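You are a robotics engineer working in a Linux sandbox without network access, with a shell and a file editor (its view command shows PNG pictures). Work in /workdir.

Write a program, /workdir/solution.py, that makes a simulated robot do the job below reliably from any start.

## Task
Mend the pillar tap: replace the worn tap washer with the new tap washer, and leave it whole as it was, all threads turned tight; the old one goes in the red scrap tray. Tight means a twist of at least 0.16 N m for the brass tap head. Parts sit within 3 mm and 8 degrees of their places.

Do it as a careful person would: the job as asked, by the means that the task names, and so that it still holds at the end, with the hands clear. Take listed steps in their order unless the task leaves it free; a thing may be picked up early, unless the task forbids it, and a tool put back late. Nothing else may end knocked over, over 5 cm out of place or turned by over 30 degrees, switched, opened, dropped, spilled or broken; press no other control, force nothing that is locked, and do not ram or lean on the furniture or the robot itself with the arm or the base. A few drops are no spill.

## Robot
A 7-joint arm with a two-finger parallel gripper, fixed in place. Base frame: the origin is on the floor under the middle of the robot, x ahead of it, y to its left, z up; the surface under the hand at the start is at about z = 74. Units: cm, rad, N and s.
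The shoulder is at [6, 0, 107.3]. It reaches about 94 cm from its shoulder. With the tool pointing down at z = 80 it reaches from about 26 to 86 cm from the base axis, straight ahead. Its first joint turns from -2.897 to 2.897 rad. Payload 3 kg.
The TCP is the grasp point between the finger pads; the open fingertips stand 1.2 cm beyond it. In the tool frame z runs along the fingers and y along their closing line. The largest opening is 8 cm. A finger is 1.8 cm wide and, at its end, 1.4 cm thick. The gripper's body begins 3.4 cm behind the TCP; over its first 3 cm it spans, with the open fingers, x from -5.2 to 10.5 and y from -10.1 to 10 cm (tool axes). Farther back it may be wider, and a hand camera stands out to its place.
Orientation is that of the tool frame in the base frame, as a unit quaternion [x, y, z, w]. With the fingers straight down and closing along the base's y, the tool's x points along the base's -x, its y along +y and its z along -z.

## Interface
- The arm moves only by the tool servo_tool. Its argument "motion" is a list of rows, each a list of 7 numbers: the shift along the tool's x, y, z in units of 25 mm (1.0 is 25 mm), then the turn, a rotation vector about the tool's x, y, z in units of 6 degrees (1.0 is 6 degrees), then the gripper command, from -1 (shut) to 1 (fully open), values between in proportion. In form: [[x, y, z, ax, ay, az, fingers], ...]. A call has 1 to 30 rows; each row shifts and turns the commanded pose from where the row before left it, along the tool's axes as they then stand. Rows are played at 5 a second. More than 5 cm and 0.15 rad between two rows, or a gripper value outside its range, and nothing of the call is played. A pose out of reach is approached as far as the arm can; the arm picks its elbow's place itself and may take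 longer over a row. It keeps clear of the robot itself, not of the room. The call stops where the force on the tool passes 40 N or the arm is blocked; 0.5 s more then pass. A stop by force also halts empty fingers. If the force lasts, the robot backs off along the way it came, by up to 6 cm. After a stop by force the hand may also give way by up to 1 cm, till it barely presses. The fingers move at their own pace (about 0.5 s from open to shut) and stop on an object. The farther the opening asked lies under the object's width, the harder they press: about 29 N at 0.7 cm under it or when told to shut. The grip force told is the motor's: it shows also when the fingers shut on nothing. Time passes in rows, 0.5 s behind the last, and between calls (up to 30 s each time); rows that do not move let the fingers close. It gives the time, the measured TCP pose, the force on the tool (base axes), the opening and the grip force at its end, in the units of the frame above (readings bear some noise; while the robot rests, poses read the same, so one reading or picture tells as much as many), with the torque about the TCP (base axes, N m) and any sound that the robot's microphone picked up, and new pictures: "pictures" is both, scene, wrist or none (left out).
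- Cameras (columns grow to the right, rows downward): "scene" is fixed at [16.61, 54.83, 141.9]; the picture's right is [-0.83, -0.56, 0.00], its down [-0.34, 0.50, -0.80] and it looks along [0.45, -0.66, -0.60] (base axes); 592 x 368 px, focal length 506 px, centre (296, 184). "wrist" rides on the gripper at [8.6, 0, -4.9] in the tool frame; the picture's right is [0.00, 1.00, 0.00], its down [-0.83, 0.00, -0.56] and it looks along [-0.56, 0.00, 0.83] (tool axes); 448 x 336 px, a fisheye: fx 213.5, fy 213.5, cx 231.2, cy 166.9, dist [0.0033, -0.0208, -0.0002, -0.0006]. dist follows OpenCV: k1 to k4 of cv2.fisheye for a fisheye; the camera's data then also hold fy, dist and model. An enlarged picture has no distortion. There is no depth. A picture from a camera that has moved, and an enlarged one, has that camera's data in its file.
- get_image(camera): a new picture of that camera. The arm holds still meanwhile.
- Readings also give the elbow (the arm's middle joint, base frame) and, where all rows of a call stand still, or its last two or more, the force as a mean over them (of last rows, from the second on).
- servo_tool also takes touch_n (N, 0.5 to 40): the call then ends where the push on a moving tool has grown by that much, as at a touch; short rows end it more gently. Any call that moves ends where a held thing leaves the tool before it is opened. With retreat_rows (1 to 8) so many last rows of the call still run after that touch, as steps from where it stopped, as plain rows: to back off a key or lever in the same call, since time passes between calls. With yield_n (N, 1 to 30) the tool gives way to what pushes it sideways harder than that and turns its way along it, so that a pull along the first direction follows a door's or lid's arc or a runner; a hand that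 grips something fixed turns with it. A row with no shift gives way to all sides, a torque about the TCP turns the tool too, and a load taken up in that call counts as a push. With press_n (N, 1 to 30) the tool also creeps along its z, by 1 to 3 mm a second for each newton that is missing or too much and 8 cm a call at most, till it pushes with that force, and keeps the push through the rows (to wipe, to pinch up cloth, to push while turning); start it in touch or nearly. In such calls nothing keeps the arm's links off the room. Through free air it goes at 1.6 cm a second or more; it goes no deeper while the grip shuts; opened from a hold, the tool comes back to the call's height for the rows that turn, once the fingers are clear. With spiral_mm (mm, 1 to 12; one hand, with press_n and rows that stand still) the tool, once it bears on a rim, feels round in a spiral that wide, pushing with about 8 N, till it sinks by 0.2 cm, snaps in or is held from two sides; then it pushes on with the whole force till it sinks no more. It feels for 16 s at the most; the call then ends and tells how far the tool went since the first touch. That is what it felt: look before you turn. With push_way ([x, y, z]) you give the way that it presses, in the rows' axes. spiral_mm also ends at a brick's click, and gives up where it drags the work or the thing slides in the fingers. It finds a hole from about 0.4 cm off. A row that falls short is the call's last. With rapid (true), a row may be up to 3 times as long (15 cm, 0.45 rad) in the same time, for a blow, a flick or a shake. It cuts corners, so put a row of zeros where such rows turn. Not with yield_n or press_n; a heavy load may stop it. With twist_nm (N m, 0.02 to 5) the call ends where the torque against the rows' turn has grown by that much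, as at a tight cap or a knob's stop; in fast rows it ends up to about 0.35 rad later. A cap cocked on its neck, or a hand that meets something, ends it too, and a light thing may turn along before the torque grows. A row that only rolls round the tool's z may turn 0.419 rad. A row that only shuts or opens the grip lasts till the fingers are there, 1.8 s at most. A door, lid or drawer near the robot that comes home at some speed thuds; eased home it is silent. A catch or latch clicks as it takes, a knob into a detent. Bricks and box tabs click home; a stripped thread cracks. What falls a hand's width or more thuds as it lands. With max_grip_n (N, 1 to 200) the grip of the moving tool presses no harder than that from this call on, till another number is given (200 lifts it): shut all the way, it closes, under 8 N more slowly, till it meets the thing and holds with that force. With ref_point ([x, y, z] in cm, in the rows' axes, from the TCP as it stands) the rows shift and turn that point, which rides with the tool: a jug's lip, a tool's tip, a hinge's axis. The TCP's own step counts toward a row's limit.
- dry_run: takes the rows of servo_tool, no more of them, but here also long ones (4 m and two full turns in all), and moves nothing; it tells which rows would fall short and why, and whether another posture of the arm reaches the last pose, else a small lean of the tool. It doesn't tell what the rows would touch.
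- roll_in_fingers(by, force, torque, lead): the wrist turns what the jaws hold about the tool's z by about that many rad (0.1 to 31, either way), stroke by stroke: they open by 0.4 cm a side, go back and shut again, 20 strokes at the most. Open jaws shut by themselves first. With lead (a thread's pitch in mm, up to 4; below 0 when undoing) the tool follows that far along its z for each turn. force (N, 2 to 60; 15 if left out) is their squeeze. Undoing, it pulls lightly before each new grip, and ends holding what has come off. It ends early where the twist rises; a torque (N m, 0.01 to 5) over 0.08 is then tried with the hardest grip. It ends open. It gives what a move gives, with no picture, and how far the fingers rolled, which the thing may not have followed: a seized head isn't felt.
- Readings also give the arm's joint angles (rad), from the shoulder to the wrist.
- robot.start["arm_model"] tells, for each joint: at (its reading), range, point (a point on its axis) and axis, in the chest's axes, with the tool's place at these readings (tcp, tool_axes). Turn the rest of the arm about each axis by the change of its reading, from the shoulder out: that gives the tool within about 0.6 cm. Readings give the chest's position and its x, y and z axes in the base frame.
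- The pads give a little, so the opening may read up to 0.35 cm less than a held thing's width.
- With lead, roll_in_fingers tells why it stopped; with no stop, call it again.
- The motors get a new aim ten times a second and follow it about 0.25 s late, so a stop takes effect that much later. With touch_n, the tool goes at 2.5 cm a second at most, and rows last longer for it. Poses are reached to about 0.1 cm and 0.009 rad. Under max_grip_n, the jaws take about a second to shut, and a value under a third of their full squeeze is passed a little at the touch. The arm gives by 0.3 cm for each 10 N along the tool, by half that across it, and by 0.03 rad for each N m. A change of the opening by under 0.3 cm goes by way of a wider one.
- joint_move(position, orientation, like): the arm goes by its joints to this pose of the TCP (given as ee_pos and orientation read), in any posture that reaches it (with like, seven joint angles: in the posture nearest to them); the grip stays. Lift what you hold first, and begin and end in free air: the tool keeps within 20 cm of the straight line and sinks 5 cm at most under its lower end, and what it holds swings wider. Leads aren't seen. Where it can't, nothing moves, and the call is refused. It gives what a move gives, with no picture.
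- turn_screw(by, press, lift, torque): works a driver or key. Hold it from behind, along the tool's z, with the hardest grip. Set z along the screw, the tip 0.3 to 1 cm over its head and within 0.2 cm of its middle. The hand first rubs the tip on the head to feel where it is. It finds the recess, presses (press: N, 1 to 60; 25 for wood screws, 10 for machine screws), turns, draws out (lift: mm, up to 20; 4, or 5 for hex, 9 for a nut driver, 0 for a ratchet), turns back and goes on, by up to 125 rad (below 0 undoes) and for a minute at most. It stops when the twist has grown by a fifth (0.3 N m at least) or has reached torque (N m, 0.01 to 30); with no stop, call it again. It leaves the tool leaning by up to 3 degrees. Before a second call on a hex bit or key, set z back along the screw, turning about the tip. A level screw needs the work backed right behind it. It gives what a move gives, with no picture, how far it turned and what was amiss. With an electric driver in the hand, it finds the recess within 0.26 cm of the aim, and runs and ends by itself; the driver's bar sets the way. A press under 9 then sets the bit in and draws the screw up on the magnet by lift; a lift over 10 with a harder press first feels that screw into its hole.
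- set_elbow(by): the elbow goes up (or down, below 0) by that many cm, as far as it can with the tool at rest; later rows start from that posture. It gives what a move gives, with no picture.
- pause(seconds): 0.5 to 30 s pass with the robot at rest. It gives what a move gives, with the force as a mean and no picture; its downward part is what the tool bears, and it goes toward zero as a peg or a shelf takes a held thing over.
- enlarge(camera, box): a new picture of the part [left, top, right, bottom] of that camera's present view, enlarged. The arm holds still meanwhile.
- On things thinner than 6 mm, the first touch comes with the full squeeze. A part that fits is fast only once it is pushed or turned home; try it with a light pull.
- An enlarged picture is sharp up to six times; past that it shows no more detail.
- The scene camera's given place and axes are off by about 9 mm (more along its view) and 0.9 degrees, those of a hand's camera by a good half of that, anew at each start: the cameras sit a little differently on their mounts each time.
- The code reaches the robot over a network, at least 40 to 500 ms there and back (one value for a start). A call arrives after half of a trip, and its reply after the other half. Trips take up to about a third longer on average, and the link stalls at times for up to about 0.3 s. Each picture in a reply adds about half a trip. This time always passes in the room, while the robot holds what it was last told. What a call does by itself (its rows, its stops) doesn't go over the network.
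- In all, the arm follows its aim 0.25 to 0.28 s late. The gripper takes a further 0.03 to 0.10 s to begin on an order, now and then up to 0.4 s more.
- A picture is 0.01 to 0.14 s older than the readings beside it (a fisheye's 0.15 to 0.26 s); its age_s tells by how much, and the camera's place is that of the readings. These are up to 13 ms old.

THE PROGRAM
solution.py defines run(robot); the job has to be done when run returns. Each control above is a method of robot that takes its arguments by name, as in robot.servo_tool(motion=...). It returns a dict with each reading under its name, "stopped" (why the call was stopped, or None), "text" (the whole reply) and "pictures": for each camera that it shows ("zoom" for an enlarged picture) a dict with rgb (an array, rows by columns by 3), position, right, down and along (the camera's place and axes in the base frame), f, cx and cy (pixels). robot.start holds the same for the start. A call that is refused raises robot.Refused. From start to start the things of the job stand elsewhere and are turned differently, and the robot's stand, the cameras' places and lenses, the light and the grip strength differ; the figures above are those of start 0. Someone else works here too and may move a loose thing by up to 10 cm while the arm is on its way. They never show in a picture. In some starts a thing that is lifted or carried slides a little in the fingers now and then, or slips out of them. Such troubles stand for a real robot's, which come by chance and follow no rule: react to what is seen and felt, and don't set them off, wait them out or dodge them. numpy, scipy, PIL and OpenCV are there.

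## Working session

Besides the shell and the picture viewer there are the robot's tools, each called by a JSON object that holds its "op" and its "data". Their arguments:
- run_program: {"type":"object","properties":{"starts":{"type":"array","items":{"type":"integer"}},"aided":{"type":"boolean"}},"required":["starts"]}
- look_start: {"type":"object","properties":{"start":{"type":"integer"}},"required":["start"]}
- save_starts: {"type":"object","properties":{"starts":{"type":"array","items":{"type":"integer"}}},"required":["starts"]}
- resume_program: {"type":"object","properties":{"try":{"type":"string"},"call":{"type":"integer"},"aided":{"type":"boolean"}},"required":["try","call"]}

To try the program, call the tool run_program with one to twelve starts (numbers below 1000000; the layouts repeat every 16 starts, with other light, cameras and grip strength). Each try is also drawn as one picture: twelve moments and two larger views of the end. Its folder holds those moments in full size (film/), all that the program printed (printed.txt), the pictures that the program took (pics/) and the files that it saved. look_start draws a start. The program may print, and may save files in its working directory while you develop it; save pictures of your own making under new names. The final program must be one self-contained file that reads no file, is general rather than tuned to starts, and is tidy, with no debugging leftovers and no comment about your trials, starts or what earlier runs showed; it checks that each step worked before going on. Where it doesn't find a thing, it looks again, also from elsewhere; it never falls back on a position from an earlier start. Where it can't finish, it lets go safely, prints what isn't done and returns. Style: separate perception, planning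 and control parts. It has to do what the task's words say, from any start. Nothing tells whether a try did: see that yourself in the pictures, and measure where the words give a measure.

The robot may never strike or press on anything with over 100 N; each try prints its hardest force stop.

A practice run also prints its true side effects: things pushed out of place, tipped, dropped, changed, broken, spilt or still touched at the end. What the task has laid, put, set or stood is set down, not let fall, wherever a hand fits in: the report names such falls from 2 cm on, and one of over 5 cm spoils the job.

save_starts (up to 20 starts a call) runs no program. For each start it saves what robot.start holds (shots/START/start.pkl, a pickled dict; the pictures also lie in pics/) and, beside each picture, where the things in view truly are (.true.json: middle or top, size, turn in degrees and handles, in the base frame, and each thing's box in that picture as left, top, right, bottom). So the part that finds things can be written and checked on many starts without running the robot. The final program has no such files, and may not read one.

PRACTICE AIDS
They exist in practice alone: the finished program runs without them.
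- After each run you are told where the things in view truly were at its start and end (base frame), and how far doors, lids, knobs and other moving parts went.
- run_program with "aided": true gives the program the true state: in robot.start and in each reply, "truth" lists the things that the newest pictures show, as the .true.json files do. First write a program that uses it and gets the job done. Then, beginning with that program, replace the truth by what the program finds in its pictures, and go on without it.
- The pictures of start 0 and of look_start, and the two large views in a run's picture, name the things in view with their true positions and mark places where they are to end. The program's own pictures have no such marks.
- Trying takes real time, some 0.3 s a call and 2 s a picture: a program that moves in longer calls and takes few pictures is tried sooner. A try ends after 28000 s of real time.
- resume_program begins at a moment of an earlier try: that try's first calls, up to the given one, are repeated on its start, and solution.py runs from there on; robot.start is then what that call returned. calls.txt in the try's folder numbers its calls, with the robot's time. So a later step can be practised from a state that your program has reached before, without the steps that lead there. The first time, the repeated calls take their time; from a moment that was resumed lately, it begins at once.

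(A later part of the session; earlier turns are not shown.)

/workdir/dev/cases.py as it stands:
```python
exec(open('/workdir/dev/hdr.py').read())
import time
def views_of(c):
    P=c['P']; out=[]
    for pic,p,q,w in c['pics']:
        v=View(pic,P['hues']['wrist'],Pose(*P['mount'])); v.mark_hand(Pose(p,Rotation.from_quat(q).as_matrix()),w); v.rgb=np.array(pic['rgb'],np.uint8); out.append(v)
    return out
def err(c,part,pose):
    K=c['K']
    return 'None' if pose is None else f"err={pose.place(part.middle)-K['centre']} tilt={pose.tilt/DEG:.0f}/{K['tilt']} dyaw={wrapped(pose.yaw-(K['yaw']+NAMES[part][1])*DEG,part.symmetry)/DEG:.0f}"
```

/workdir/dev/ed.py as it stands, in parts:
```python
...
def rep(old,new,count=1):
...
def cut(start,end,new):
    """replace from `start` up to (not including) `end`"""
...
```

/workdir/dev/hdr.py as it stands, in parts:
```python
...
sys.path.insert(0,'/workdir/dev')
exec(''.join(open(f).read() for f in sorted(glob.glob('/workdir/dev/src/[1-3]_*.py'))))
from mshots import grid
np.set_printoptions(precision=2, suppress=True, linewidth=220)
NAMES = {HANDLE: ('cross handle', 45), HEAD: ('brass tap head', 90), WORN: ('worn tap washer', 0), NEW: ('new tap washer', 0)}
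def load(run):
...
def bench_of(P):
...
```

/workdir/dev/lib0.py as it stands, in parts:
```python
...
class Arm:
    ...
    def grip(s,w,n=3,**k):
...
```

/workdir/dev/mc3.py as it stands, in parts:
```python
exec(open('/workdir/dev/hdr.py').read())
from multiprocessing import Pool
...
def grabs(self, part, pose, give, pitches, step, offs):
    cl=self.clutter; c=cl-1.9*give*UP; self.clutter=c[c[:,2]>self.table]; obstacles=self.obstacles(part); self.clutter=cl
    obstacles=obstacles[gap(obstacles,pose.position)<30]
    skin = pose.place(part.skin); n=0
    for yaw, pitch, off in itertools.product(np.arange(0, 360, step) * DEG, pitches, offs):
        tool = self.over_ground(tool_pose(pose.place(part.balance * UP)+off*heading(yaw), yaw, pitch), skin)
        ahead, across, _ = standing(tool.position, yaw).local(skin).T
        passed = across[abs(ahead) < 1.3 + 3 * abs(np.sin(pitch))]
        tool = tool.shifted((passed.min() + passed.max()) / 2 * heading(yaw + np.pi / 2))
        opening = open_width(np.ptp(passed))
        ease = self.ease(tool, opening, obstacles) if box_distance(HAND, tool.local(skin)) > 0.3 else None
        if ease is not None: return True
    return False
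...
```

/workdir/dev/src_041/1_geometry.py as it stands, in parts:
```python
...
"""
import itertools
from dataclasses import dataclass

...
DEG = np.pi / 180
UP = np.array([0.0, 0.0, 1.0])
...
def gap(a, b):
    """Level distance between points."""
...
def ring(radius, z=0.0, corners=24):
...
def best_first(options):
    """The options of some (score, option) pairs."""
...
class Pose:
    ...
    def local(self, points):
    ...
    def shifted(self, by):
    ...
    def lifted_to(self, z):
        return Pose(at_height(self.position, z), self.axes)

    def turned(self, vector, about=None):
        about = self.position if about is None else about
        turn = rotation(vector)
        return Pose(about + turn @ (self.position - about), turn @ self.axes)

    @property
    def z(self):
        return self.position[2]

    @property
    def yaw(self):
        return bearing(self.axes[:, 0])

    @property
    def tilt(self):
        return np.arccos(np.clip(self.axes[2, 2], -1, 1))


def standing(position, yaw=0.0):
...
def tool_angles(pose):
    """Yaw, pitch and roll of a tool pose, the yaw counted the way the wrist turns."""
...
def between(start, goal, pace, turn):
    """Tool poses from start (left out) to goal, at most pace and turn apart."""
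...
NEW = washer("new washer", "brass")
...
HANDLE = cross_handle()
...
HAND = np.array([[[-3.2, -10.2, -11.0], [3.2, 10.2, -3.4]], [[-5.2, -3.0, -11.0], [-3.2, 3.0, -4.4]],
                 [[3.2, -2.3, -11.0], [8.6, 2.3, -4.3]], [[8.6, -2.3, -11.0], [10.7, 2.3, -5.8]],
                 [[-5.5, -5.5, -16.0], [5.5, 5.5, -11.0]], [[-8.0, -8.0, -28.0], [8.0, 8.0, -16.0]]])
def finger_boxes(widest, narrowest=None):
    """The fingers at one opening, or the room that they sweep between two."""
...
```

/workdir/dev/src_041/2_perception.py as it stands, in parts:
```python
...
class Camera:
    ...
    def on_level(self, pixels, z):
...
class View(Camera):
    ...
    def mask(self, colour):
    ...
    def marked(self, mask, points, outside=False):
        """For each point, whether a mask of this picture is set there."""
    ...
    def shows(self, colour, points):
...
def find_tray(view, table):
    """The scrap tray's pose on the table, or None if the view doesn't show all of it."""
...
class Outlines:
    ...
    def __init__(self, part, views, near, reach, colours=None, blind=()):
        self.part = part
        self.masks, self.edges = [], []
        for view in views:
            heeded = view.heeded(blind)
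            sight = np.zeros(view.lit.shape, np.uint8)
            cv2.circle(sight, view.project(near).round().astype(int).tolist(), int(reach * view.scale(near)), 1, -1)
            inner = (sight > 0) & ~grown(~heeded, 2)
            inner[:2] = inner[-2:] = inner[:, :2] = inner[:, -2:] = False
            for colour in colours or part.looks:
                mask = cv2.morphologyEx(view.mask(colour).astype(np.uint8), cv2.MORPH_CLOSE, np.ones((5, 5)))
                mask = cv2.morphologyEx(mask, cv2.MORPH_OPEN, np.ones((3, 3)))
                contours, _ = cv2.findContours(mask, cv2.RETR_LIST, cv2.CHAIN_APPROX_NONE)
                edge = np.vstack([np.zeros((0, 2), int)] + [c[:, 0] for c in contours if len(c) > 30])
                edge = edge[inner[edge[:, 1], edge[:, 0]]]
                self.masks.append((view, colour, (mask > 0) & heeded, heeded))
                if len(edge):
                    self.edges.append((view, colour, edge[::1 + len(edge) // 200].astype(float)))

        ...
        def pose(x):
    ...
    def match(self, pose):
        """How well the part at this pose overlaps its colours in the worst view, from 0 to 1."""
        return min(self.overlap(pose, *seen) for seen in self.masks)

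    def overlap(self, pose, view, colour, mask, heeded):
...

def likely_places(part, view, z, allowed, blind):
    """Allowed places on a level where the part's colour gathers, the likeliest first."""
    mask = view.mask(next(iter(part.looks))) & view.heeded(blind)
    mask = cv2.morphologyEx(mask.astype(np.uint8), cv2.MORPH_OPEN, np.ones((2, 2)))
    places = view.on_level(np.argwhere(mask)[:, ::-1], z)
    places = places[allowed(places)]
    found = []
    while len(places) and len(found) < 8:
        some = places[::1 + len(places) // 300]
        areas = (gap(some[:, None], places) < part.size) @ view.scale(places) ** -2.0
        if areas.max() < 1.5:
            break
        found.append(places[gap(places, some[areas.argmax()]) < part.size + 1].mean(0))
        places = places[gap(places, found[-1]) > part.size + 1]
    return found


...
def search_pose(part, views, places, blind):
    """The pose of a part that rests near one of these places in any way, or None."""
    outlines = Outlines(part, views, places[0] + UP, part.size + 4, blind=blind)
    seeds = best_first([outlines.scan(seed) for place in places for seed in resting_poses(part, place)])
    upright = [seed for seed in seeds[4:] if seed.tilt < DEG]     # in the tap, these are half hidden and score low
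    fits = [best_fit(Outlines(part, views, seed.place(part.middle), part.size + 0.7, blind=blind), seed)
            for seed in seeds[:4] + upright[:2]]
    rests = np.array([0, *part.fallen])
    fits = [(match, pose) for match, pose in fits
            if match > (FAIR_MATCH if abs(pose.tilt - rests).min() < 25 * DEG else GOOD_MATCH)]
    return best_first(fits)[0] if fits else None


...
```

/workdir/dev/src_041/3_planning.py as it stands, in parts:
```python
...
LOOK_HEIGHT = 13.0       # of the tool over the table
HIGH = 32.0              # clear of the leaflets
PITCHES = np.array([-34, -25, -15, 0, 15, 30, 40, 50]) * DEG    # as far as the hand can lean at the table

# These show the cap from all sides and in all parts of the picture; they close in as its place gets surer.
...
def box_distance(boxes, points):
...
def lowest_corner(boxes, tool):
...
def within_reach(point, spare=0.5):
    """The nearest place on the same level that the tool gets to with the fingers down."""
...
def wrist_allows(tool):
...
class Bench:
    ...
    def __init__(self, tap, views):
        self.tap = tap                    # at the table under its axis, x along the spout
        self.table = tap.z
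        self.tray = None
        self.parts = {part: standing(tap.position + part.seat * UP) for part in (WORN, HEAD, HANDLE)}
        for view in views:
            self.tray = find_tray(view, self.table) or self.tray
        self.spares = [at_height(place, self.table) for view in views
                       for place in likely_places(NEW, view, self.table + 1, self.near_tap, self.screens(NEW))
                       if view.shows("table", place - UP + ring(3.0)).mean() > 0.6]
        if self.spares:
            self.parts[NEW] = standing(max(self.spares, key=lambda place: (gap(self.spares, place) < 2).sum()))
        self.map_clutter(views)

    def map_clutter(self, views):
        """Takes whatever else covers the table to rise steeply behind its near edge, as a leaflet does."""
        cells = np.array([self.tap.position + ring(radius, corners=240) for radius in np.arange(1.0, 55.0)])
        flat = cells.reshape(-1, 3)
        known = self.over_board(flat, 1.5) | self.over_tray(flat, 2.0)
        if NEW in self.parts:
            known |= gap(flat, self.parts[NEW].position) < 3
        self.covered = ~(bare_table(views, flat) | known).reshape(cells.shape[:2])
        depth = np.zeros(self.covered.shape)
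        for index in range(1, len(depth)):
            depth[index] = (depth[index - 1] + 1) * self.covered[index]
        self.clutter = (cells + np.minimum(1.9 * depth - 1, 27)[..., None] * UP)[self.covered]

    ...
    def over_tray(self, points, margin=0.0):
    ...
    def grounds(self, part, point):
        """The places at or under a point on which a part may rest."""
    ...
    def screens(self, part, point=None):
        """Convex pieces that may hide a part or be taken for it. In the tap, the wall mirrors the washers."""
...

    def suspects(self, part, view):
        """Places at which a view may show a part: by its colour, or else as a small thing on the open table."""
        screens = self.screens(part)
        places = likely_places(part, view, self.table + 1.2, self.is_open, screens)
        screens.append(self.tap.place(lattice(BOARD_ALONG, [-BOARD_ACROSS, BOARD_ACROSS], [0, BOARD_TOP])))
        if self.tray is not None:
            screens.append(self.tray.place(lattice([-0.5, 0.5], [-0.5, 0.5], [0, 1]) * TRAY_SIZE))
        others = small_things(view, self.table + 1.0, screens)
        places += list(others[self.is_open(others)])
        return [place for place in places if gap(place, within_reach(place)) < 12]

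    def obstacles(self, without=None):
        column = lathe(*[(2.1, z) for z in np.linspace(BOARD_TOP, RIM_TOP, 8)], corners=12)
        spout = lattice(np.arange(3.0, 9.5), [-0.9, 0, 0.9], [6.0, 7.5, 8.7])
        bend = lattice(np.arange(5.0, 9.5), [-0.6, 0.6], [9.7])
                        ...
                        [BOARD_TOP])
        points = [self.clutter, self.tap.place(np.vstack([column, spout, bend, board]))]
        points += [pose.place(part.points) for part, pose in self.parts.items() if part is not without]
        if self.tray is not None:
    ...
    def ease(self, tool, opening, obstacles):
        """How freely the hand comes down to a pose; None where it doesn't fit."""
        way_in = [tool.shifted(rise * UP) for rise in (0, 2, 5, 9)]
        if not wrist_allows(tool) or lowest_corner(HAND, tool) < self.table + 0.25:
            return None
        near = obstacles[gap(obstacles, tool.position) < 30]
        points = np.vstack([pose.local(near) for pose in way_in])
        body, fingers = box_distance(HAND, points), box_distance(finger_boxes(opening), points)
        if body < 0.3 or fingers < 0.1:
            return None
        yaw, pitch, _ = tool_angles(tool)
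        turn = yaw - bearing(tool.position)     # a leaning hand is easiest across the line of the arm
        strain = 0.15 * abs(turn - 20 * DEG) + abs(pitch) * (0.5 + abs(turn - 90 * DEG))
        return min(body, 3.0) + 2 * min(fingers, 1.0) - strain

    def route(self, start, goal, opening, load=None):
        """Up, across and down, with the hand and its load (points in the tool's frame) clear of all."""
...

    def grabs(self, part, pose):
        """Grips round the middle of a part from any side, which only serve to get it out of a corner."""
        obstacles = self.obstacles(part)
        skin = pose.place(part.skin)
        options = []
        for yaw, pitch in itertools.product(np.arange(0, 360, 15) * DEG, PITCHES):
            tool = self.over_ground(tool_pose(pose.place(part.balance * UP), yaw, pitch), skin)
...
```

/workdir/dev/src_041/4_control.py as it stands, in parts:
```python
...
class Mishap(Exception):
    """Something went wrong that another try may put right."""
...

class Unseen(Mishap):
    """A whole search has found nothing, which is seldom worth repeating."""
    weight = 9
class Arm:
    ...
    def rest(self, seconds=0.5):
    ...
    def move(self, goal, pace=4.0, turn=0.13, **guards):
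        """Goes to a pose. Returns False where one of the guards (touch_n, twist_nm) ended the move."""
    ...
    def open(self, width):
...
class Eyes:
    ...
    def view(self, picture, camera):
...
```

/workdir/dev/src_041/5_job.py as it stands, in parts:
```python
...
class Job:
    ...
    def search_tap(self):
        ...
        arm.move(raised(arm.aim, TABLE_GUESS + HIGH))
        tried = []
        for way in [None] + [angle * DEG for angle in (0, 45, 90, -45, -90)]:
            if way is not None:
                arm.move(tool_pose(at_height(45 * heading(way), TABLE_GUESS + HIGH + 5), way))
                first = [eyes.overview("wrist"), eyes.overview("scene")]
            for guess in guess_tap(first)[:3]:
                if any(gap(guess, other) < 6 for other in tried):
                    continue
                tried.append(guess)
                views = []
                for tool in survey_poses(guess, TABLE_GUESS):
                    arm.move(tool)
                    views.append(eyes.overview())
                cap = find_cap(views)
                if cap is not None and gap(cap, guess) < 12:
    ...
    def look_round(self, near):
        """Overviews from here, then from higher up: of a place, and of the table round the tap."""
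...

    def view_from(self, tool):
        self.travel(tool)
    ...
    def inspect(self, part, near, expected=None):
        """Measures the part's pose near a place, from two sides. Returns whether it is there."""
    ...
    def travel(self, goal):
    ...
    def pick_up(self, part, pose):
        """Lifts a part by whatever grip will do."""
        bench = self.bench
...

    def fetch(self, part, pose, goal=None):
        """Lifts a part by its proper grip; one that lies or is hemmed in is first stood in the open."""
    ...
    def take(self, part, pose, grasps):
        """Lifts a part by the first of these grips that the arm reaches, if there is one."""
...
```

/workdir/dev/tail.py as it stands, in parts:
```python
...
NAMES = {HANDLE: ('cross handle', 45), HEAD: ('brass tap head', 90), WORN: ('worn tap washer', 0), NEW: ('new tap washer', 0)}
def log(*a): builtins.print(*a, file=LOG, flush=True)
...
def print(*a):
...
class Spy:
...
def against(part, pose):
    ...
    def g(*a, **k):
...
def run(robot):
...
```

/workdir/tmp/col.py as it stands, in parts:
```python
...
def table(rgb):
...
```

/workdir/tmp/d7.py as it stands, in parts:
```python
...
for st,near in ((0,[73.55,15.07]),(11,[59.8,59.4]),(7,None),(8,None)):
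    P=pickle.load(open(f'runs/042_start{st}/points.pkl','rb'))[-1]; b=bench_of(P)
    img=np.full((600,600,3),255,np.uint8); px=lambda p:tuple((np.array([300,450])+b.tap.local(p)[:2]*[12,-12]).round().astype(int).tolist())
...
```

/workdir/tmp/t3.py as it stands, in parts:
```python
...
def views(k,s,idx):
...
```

```bash
cd /workdir && python - <<'E'
s=open('dev/mc3.py').read()
s=s.replace("obstacles=obstacles[gap(obstacles,pose.position)<30]","obstacles=obstacles[gap(obstacles,pose.position)<20].astype(np.float32)")
s=s.replace("        ease = self.ease(tool, opening, obstacles) if","        if box_distance(HAND[:4],tool.local(obstacles[::3]))<0.3: continue\n        ease = self.ease(tool, opening, obstacles) if")
open('dev/mc3.py','w').write(s)
E
(OMP_NUM_THREADS=1 OPENBLAS_NUM_THREADS=1 timeout 560 python dev/mc3.py > tmp/mc3.txt 2>&1; cat tmp/mc3.txt)
```

```text
handle [0.52 0.65 0.62 0.77 0.75 0.85]
tap head [0.71 0.75 0.75 0.79 0.83 0.83]
new washer [0.54 0.67 0.71 0.79 0.79 0.83]
tap head -10.9 5.2 [0 0 0 1 1 1]
handle -10.0 3.6 [0 0 0 0 1 1]
new washer -7.2 6.0 [0 0 0 1 1 1]
new washer -6.9 6.8 [0 1 1 1 1 1]
handle -6.0 6.6 [0 1 1 1 1 1]
handle -5.4 9.8 [0 0 1 1 1 1]
handle -4.2 7.5 [0 1 0 1 1 1]
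handle -3.9 7.0 [0 0 0 1 0 1]
handle -3.5 7.4 [0 0 0 0 0 0]
new washer -3.1 7.4 [0 0 0 0 0 0]
tap head -2.8 6.9 [0 0 0 0 0 0]
handle -1.9 9.1 [0 0 0 1 1 1]
new washer -1.6 10.2 [0 0 1 1 1 1]
tap head -1.6 8.8 [0 0 0 0 1 1]
new washer -1.3 7.0 [0 0 0 0 0 0]
handle -0.8 10.6 [0 0 0 0 1 1]
handle -0.3 7.4 [0 0 0 0 0 0]
handle 1.6 12.2 [0 0 0 0 1 1]
new washer 2.0 8.5 [0 0 0 0 0 0]
tap head 2.2 8.8 [0 0 0 0 0 0]
handle 2.4 3.6 [0 0 0 0 0 0]
new washer 3.2 13.0 [0 0 0 1 1 1]
tap head 3.8 8.3 [0 0 0 0 0 0]
handle 3.9 7.2 [0 0 1 1 1 1]
handle 4.0 3.8 [0 0 0 0 0 0]
new washer 4.0 8.3 [0 0 0 0 0 0]
new washer 4.1 11.2 [0 1 1 1 1 1]
handle 4.5 11.9 [0 0 1 1 1 1]
handle 5.2 8.9 [0 1 0 1 1 1]
handle 7.2 7.6 [0 0 0 0 0 0]
tap head 8.2 2.1 [0 0 0 0 0 0]
handle 8.4 8.5 [0 0 0 0 0 1]
handle 8.5 3.5 [0 0 0 0 0 0]
handle 8.5 2.8 [0 0 0 0 0 0]
new washer 8.8 11.0 [0 1 1 1 1 1]
handle 9.3 9.8 [0 1 1 1 1 1]
handle 10.9 6.9 [0 1 0 1 0 1]
handle 11.3 6.3 [0 0 0 1 0 1]
handle 12.4 5.4 [0 1 0 1 0 1]
new washer 13.4 2.9 [0 0 0 0 0 1]
tap head 14.1 11.0 [0 1 1 1 1 1]
```

```bash
cd /workdir && grep -n "max_grip" runs/041_start137/log.txt | head -1 | cut -c1-80; sed -n '60,84p' runs/041_start137/calls.txt | cut -c1-150; sed -n '/ 6[0-9] n=/,/ 8[0-2] n=/p' runs/041_start137/log.txt | head -30 | cut -c1-110
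```

```text
59:  76 n=3 {'max_grip_n': 22} p=[47.94 53.6  88.89] a=[89.2 -0.2  0.1] F=[-0.6,
60 64.4 s servo_tool
61 65.6 s pause
62 65.7 s enlarge
63 69.1 s servo_tool
64 70.2 s pause
65 70.4 s enlarge
66 70.7 s dry_run
67 74.1 s servo_tool
68 75.0 s servo_tool
69 76.0 s servo_tool
70 77.3 s servo_tool
71 78.1 s servo_tool
72 79.0 s servo_tool
73 80.8 s servo_tool
74 81.7 s servo_tool
75 82.5 s servo_tool
76 84.2 s servo_tool
77 86.0 s servo_tool
78 87.1 s servo_tool
79 87.4 s dry_run
80 89.7 s servo_tool
81 91.2 s servo_tool
82 92.3 s pause
83 92.4 s enlarge
84 93.3 s dry_run
  60 n=18  p=[47.6  51.62 92.77] a=[77.7  0.   0.2] F=[-0.6, -0.3, -0.3] Tz=0.02 w=8.01 g=0.0 q=[ 0.74  0.51  
  63 n=13  p=[46.02 53.98 92.7 ] a=[-11.9   0.1  -0.2] F=[0.5, 0.7, 0.4] Tz=0.0 w=8.01 g=0.1 q=[ 1.02  0.53 -0
ESTc handle at call 65 [48.01 53.6  87.32]  match=1.00 0.0s
  66 dry every row is in reach
  67 n=14  p=[47.94 53.67 92.7 ] a=[89.1  0.2 -0.1] F=[0.4, 0.8, -0.5] Tz=0.0 w=8.01 g=0.0 q=[ 0.73  0.56  0.2
  68 n=1  p=[47.96 53.65 92.71] a=[88.9  0.2 -0.1] F=[0.9, -0.5, -1.4] Tz=0.04 w=8.01 g=0.2 q=[ 0.73  0.56  0.
  69 n=1  p=[47.98 53.65 92.61] a=[88.9  0.2 -0.1] F=[-0.3, 0.2, 0.1] Tz=0.0 w=4.38 g=0.0 q=[ 0.73  0.56  0.21
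  70 n=3  p=[47.94 53.68 91.21] a=[88.9  0.2 -0.1] F=[1.1, 0.5, -0.4] Tz=0.01 w=4.38 g=0.1 q=[ 0.73  0.59  0.2
  71 n=1  p=[47.94 53.56 91.2 ] a=[88.9  0.2 -0.1] F=[0.0, -0.3, 0.1] Tz=-0.03 w=4.38 g=0.0 q=[ 0.73  0.58  0.
  72 n=1  p=[48.04 53.59 91.18] a=[88.9 -0.3  0.2] F=[-0.5, 0.1, 0.4] Tz=-0.02 w=4.38 g=0.0 q=[ 0.73  0.58  0.
  73 n=6 {'touch_n': 5} p=[48.05 53.54 88.9 ] a=[88.9 -0.3  0. ] F=[-0.4, 1.0, 0.1] Tz=0.02 w=4.38 g=0.1 q=[ 0
  74 n=1  p=[48.06 53.54 88.91] a=[88.9 -0.3  0. ] F=[-0.2, 1.0, -0.3] Tz=0.04 w=4.38 g=0.2 q=[ 0.73  0.62  0.
  75 n=1  p=[47.96 53.58 88.93] a=[88.9 -0.3  0. ] F=[-0.4, 0.1, 0.5] Tz=-0.02 w=4.38 g=0.0 q=[ 0.73  0.62  0.
  76 n=3 {'max_grip_n': 22} p=[47.94 53.6  88.89] a=[89.2 -0.2  0.1] F=[-0.6, -0.2, -0.4] Tz=0.08 w=3.06 g=21.
  77 n=6  p=[47.96 53.58 90.4 ] a=[89.  -0.2  0.1] F=[-0.2, 0.6, -1.6] Tz=0.02 w=3.06 g=20.9 q=[ 0.73  0.59  0
  78 n=2  p=[47.98 53.57 91.97] a=[89.  -0.2  0.1] F=[0.3, -0.5, -0.6] Tz=0.02 w=3.06 g=21.2 q=[ 0.72  0.57  0
  79 dry every row is in reach
  80 n=8  p=[31.98 61.48 91.92] a=[77.9  0.1  0.2] F=[1.1, 0.5, -1.3] Tz=0.0 w=3.06 g=21.9 q=[ 0.98  0.54  0.2
```

```bash
cd /workdir && cat > tmp/e.py <<'E'
import sys; sys.path.insert(0,'dev')
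from ed import *
rep('''        """How well the part at this pose overlaps its colours in the worst view, from 0 to 1."""
        return min(self.overlap(pose, *seen) for seen in self.masks)
''','''        """How well the part at this pose overlaps its colours, from 0 to 1: the mean over the views."""
        overlaps = np.reshape([self.overlap(pose, *seen) for seen in self.masks], (self.count, -1))
        return overlaps.min(axis=1).mean()
''')
rep('''        self.part = part
        self.masks, self.edges = [], []
''','''        self.part, self.count = part, len(views)
        self.masks, self.edges = [], []
''')
rep("if abs(pose.tilt - rests).min() < 25 * DEG else","if abs(pose.tilt - rests).min() < 40 * DEG else")
rep('''    places = view.on_level(np.argwhere(mask)[:, ::-1], z)
    places = places[allowed(places)]
''','''    pixels = np.argwhere(mask)[:, ::-1]
    places = view.on_level(pixels, table + 1.1)[allowed(view.on_level(pixels, table))]
''')
rep('''def likely_places(part, view, z, allowed, blind):
    """Allowed places on a level where the part's colour gathers, the likeliest first."""''','''def likely_places(part, view, table, allowed, blind):
    """Allowed places just over the table where the part's colour gathers, the likeliest first."""''')
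rep("likely_places(NEW, view, self.table + 1, self.near_tap","likely_places(NEW, view, self.table, self.near_tap")
rep("likely_places(part, view, self.table + 1.2, self.is_open","likely_places(part, view, self.table, self.is_open")
E
python tmp/e.py && cat > tmp/d8.py <<'E'
import sys
exec(open('dev/hdr.py').read().replace("dev/src/",sys.argv[1]+"/"))
import re
tot=hit=first=false=0; miss=[]; FD=[]
for st in range(12):
    S,P=load(f'042_start{st}'); b=bench_of(P); seen=[]
    for i,s in enumerate(S):
        if 'wrist' not in s['tag'] or s['call']<60 or s['w']<7.5: continue
        K=next((x['K']['cross handle'] for x in S[i:] if x['view'].fisheye is None),None)
        if K is None: continue
        c=np.array(K['centre']); key=(tuple(c),tuple(np.round(s['view'].pose.position/2)))
        if key in seen: continue
        seen.append(key)
        b.parts[HANDLE]=standing(b.tap.position+14*UP)
        pl=b.suspects(HANDLE,s['view']); t=[gap(p,c)<3.5 for p in pl]
        vis=c[2]<80 and s['view'].marked(s['view'].lit&~s['view'].hand,c[None])[0]
        tot+=vis; hit+=any(t); false+=len(pl)-sum(t); FD+=[gap(p,b.tap.position) for p,x in zip(pl,t) if not x]
print('visible',tot,'hit',hit,'false',false,np.histogram(FD,[0,10,20,30,40,60])[0])
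E
python tmp/d8.py dev/src_041; python tmp/d8.py dev/src
```

```text
visible 104 hit 107 false 556 [ 33  84  56  95 288]
visible 104 hit 107 false 388 [ 30  66  68 107 117]
```

```bash
cd /workdir && cat > tmp/e.py <<'E'
import sys; sys.path.insert(0,'dev')
from ed import *
rep('''    def suspects(self, part, view):
        """Places at which a view may show a part: by its colour, or else as a small thing on the open table."""
''','''    def suspects(self, part, view, near, most_doubt):
        """Places at which a view may show a part, by its colour or as a small thing; the likeliest first.

        A place is doubted as it lies far from where the part was lost, and as the colour spreads too far round it.
        """
''')
rep('''        return [place for place in places if gap(place, within_reach(place)) < 12]
''','''        doubts = [gap(place, near) + 60 * view.shows(part.colour, place + ring(part.size + 1)).mean()
                  for place in places]
        return best_first((-doubt, place) for doubt, place in zip(doubts, places)
                          if doubt < most_doubt and gap(place, within_reach(place)) < 12)
''')
rep('''    @property
    def points(self):
        return np.vstack(self.pieces)
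''','''    @property
    def colour(self):
        return next(iter(self.looks))

    @property
    def points(self):
        return np.vstack(self.pieces)
''')
rep("view.mask(next(iter(part.looks)))","view.mask(part.colour)")
cut('''        tried = []
        for turn, view in enumerate(self.look_round(near)):''','''    def view_from''','''        tried = []
        for turn, view in enumerate(self.look_round(near)):
            places = bench.suspects(part, view, near, most_doubt=35 + 6 * turn)[:3]
            for place in [*places, tap_top] if gap(near, tap_top) > 2 else [tap_top, *places]:
                if all(np.linalg.norm(place - other) > 2.5 for other in tried):
                    tried.append(place)
                    if self.inspect(part, place):
                        del self.lost[part]
                        if bench.over_tray(bench.parts[part].position, 7.0):    # the fall may have pushed the tray
                            self.find_tray()
                        return bench.parts[part]
        raise Unseen(f"the {part.name} isn't in sight")

''')
E
python tmp/e.py && sed -i "s/pl=b.suspects(HANDLE,s\['view'\]);/pl=b.suspects(HANDLE,s['view'],b.tap.position+[-7,-3,0],float(sys.argv[2]));/; s/hit+=any(t);/hit+=any(t); first+=any(t[:1]);/; s/'hit',hit,/'hit',hit,'first',first,/" tmp/d8.py && for d in 35 50 100; do python tmp/d8.py dev/src $d; done
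```

```text
visible 104 hit 96 first 80 false 101 [25 46 25  4  1]
visible 104 hit 102 first 86 false 173 [29 64 50 16 14]
visible 104 hit 107 first 86 false 386 [ 30  66  68 107 115]
```

```bash
cd /workdir && cat > tmp/e.py <<'E'
import sys; sys.path.insert(0,'dev')
from ed import *
rep("for place in [*places, tap_top] if gap(near, tap_top) > 2 else [tap_top, *places]:","for place in [*places, tap_top]:")
rep('''            places = bench.suspects(part, view, near, most_doubt=35 + 6 * turn)[:3]
            for place in [*places, tap_top]:
''','''            for place in bench.suspects(part, view, near, most_doubt=35 + 6 * turn)[:3] + [tap_top]:
''')
cut('''        way_in = [tool.shifted(rise * UP) for rise in (0, 2, 5, 9)]''','''        yaw, pitch, _ = tool_angles(tool)
        turn = yaw''','''        if not wrist_allows(tool) or lowest_corner(HAND, tool) < self.table + 0.25:
            return None
        near = obstacles[gap(obstacles, tool.position) < 30]
        body = fingers = np.inf
        for rise in (0, 2, 5, 9):
            points = tool.shifted(rise * UP).local(near)
            body = min(body, box_distance(HAND, points))
            fingers = min(fingers, box_distance(finger_boxes(opening), points))
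            if body < 0.3 or fingers < 0.1:
                return None
''')
rep('''    def obstacles(self, without=None):
''','''    def obstacles(self, without=None, give=0.0):
        """Points on all that stands on the table; the loose clutter is taken to give way by so much."""
        clutter = self.clutter - STEEP * give * UP
''')
rep("points = [self.clutter, self.tap.place(","points = [clutter[clutter[:, 2] > self.table - 1.5], self.tap.place(")
rep("np.minimum(1.9 * depth - 1, 27)","np.minimum(STEEP * depth - 1, 27)")
rep('''HIGH = 32.0              # clear of the leaflets
''','''HIGH = 32.0              # clear of the leaflets
STEEP = 1.9              # the slope of a leaflet's face
''')
rep('''    def grabs(self, part, pose):
        """Grips round the middle of a part from any side, which only serve to get it out of a corner."""
        obstacles = self.obstacles(part)
''','''    def grabs(self, part, pose, give=0.0):
        """Grips round the middle of a part from any side, which only serve to get it out of a corner."""
        obstacles = self.obstacles(part, give)
''')
rep("itertools.product(np.arange(0, 360, 15) * DEG, PITCHES):","itertools.product(np.arange(0, 360, 7.5) * DEG, np.arange(-30, 46, 7.5) * DEG):")
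cut('''        """Lifts a part by whatever grip will do."""''','''    def fetch(''','''        """Lifts a part by whatever grip will do; the last of them may brush a leaflet that the part lies against."""
        bench = self.bench
        for grips in (bench.grasps, bench.pinches, bench.grabs, functools.partial(bench.grabs, give=2.5)):
            if self.take(part, pose, grips(part, pose)):
                return
        self.foiled = []
        raise Impasse(f"the hand doesn't fit round the {part.name}")

''')
rep("import itertools\n","import functools\nimport itertools\n")
rep('''class Unseen(Mishap):
    """A whole search has found nothing, which is seldom worth repeating."""''','''class Impasse(Mishap):
    """A whole search, for a thing or for a grip, has found nothing; that is seldom worth repeating."""''')
rep("Unseen","Impasse",0)
E
python tmp/e.py && cat > tmp/d9.py <<'E'
exec(open('dev/cases.py').read())
C={(c['st'],c['call']):c for c in pickle.load(open('tmp/cases042.pkl','rb'))}
for k in [(0,591),(11,544),(5,218),(8,779),(9,518),(3,236)]:
    c=C[k]; b=bench_of(c['P']); V=views_of(c); near=c['aim']
    if k[0]==9: near=b.tap.position+(HANDLE.seat+0.95)*UP
    pose=search_pose(HANDLE,V,b.grounds(HANDLE,near),b.screens(HANDLE,near)); print(k,err(c,HANDLE,pose))
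    if pose is None: continue
    for n,f in (('grasps',b.grasps),('pinches',b.pinches),('grabs',b.grabs),('give',lambda *a:b.grabs(*a,give=2.5))):
        t=time.time(); g=f(HANDLE,pose); print('   ',n,len(g),'%.1fs'%(time.time()-t),g and (tool_angles(g[0].tool)/DEG,round(g[0].opening,1)))
E
OMP_NUM_THREADS=1 python tmp/d9.py
```

```text
(0, 591) err=[-0.01  0.07 -0.09] tilt=176/180 dyaw=0
    grasps 0 0.0s []
    pinches 0 0.6s []
    grabs 0 1.4s []
    give 5 1.6s (array([7.5, 0. , 0. ]), np.float64(4.8))
(11, 544) err=[-0.06  0.18  0.04] tilt=25/21 dyaw=1
    grasps 0 0.0s []
    pinches 0 0.4s []
    grabs 0 1.6s []
    give 0 1.5s []
(5, 218) err=[-0.05  0.04 -0.07] tilt=164/163 dyaw=-2
    grasps 0 0.0s []
    pinches 3 0.3s (array([-92.98,  50.  ,   0.  ]), 2.3)
    grabs 0 0.9s []
    give 152 0.9s (array([-45.,   0.,   0.]), np.float64(4.8))
(8, 779) err=[ 0.16 -0.19 -0.04] tilt=158/156 dyaw=0
    grasps 0 0.0s []
    pinches 7 0.6s (array([61.18,  0.  ,  0.  ]), 2.3)
    grabs 226 3.0s (array([142.5,   0. ,   0. ]), np.float64(6.9))
    give 226 2.6s (array([142.5,   0. ,   0. ]), np.float64(6.9))
(9, 518) err=[ 0.03 -0.06  0.01] tilt=33/33 dyaw=2
    grasps 0 0.0s []
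    pinches 104 2.1s (array([136.1,   0. ,   0. ]), 2.3)
    grabs 412 3.4s (array([97.5,  0. ,  0. ]), np.float64(4.7))
    give 412 3.9s (array([97.5,  0. ,  0. ]), np.float64(4.7))
(3, 236) err=[ 0.01  0.01 -0.05] tilt=19/16 dyaw=1
    grasps 0 0.0s []
    pinches 68 1.2s (array([41.52,  0.  ,  0.  ]), 2.3)
    grabs 215 2.2s (array([0., 0., 0.]), np.float64(4.8))
    give 215 2.0s (array([0., 0., 0.]), np.float64(4.8))
```

```bash
cd /workdir && cat > dev/x_drop2.py <<'E'
MAXCALLS = 2200
def EXPERIMENT(job):
    rng = np.random.default_rng(int(np.asarray(job.arm.robot.start['pictures']['wrist']['rgb']).sum()))
    left = {p: 2 for p in NAMES}; travel = job.travel; arm = job.arm
    def risky(goal):
        part = job.held
        if part is None or not left[part]: return travel(goal)
        b = job.bench; off = gap(arm.aim.position, b.tap.position) < 3; on = gap(goal.position, b.tap.position) < 3
        if off == on or rng.random() > 0.75: return travel(goal)
        left[part] -= 1
        top, end, _ = b.route(arm.aim, goal, arm.width, job.grip.place(part.points))
        path = [top] + between(top, end, 0.5, 1); share = rng.choice([0, 0, 0.03, 0.06, 0.1, 0.2, 0.3, 0.5]); share = share if off else 1 - share
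        arm.move(top, 2.5)
        arm.move(path[int(share * (len(path) - 1))].turned(rng.normal(0, 3, 3) * DEG * [1, 1, 0]), 2.5)
        arm.fingers = (arm.width + 0.45) / 4 - 1; arm.holding = 0
        arm.move(path[int(min(1, share + rng.uniform(0, 0.3)) * (len(path) - 1))], 2.5)
        arm.rest(1.0)
        log('DROP', part.name, 'off' if off else 'on', 'share', share, 'call', CALLS[0])
        raise Mishap('let go')
    job.travel = risky
    job.run()
E
bash build.sh dev dev/x_drop2.py
```

```text
(no output)
```

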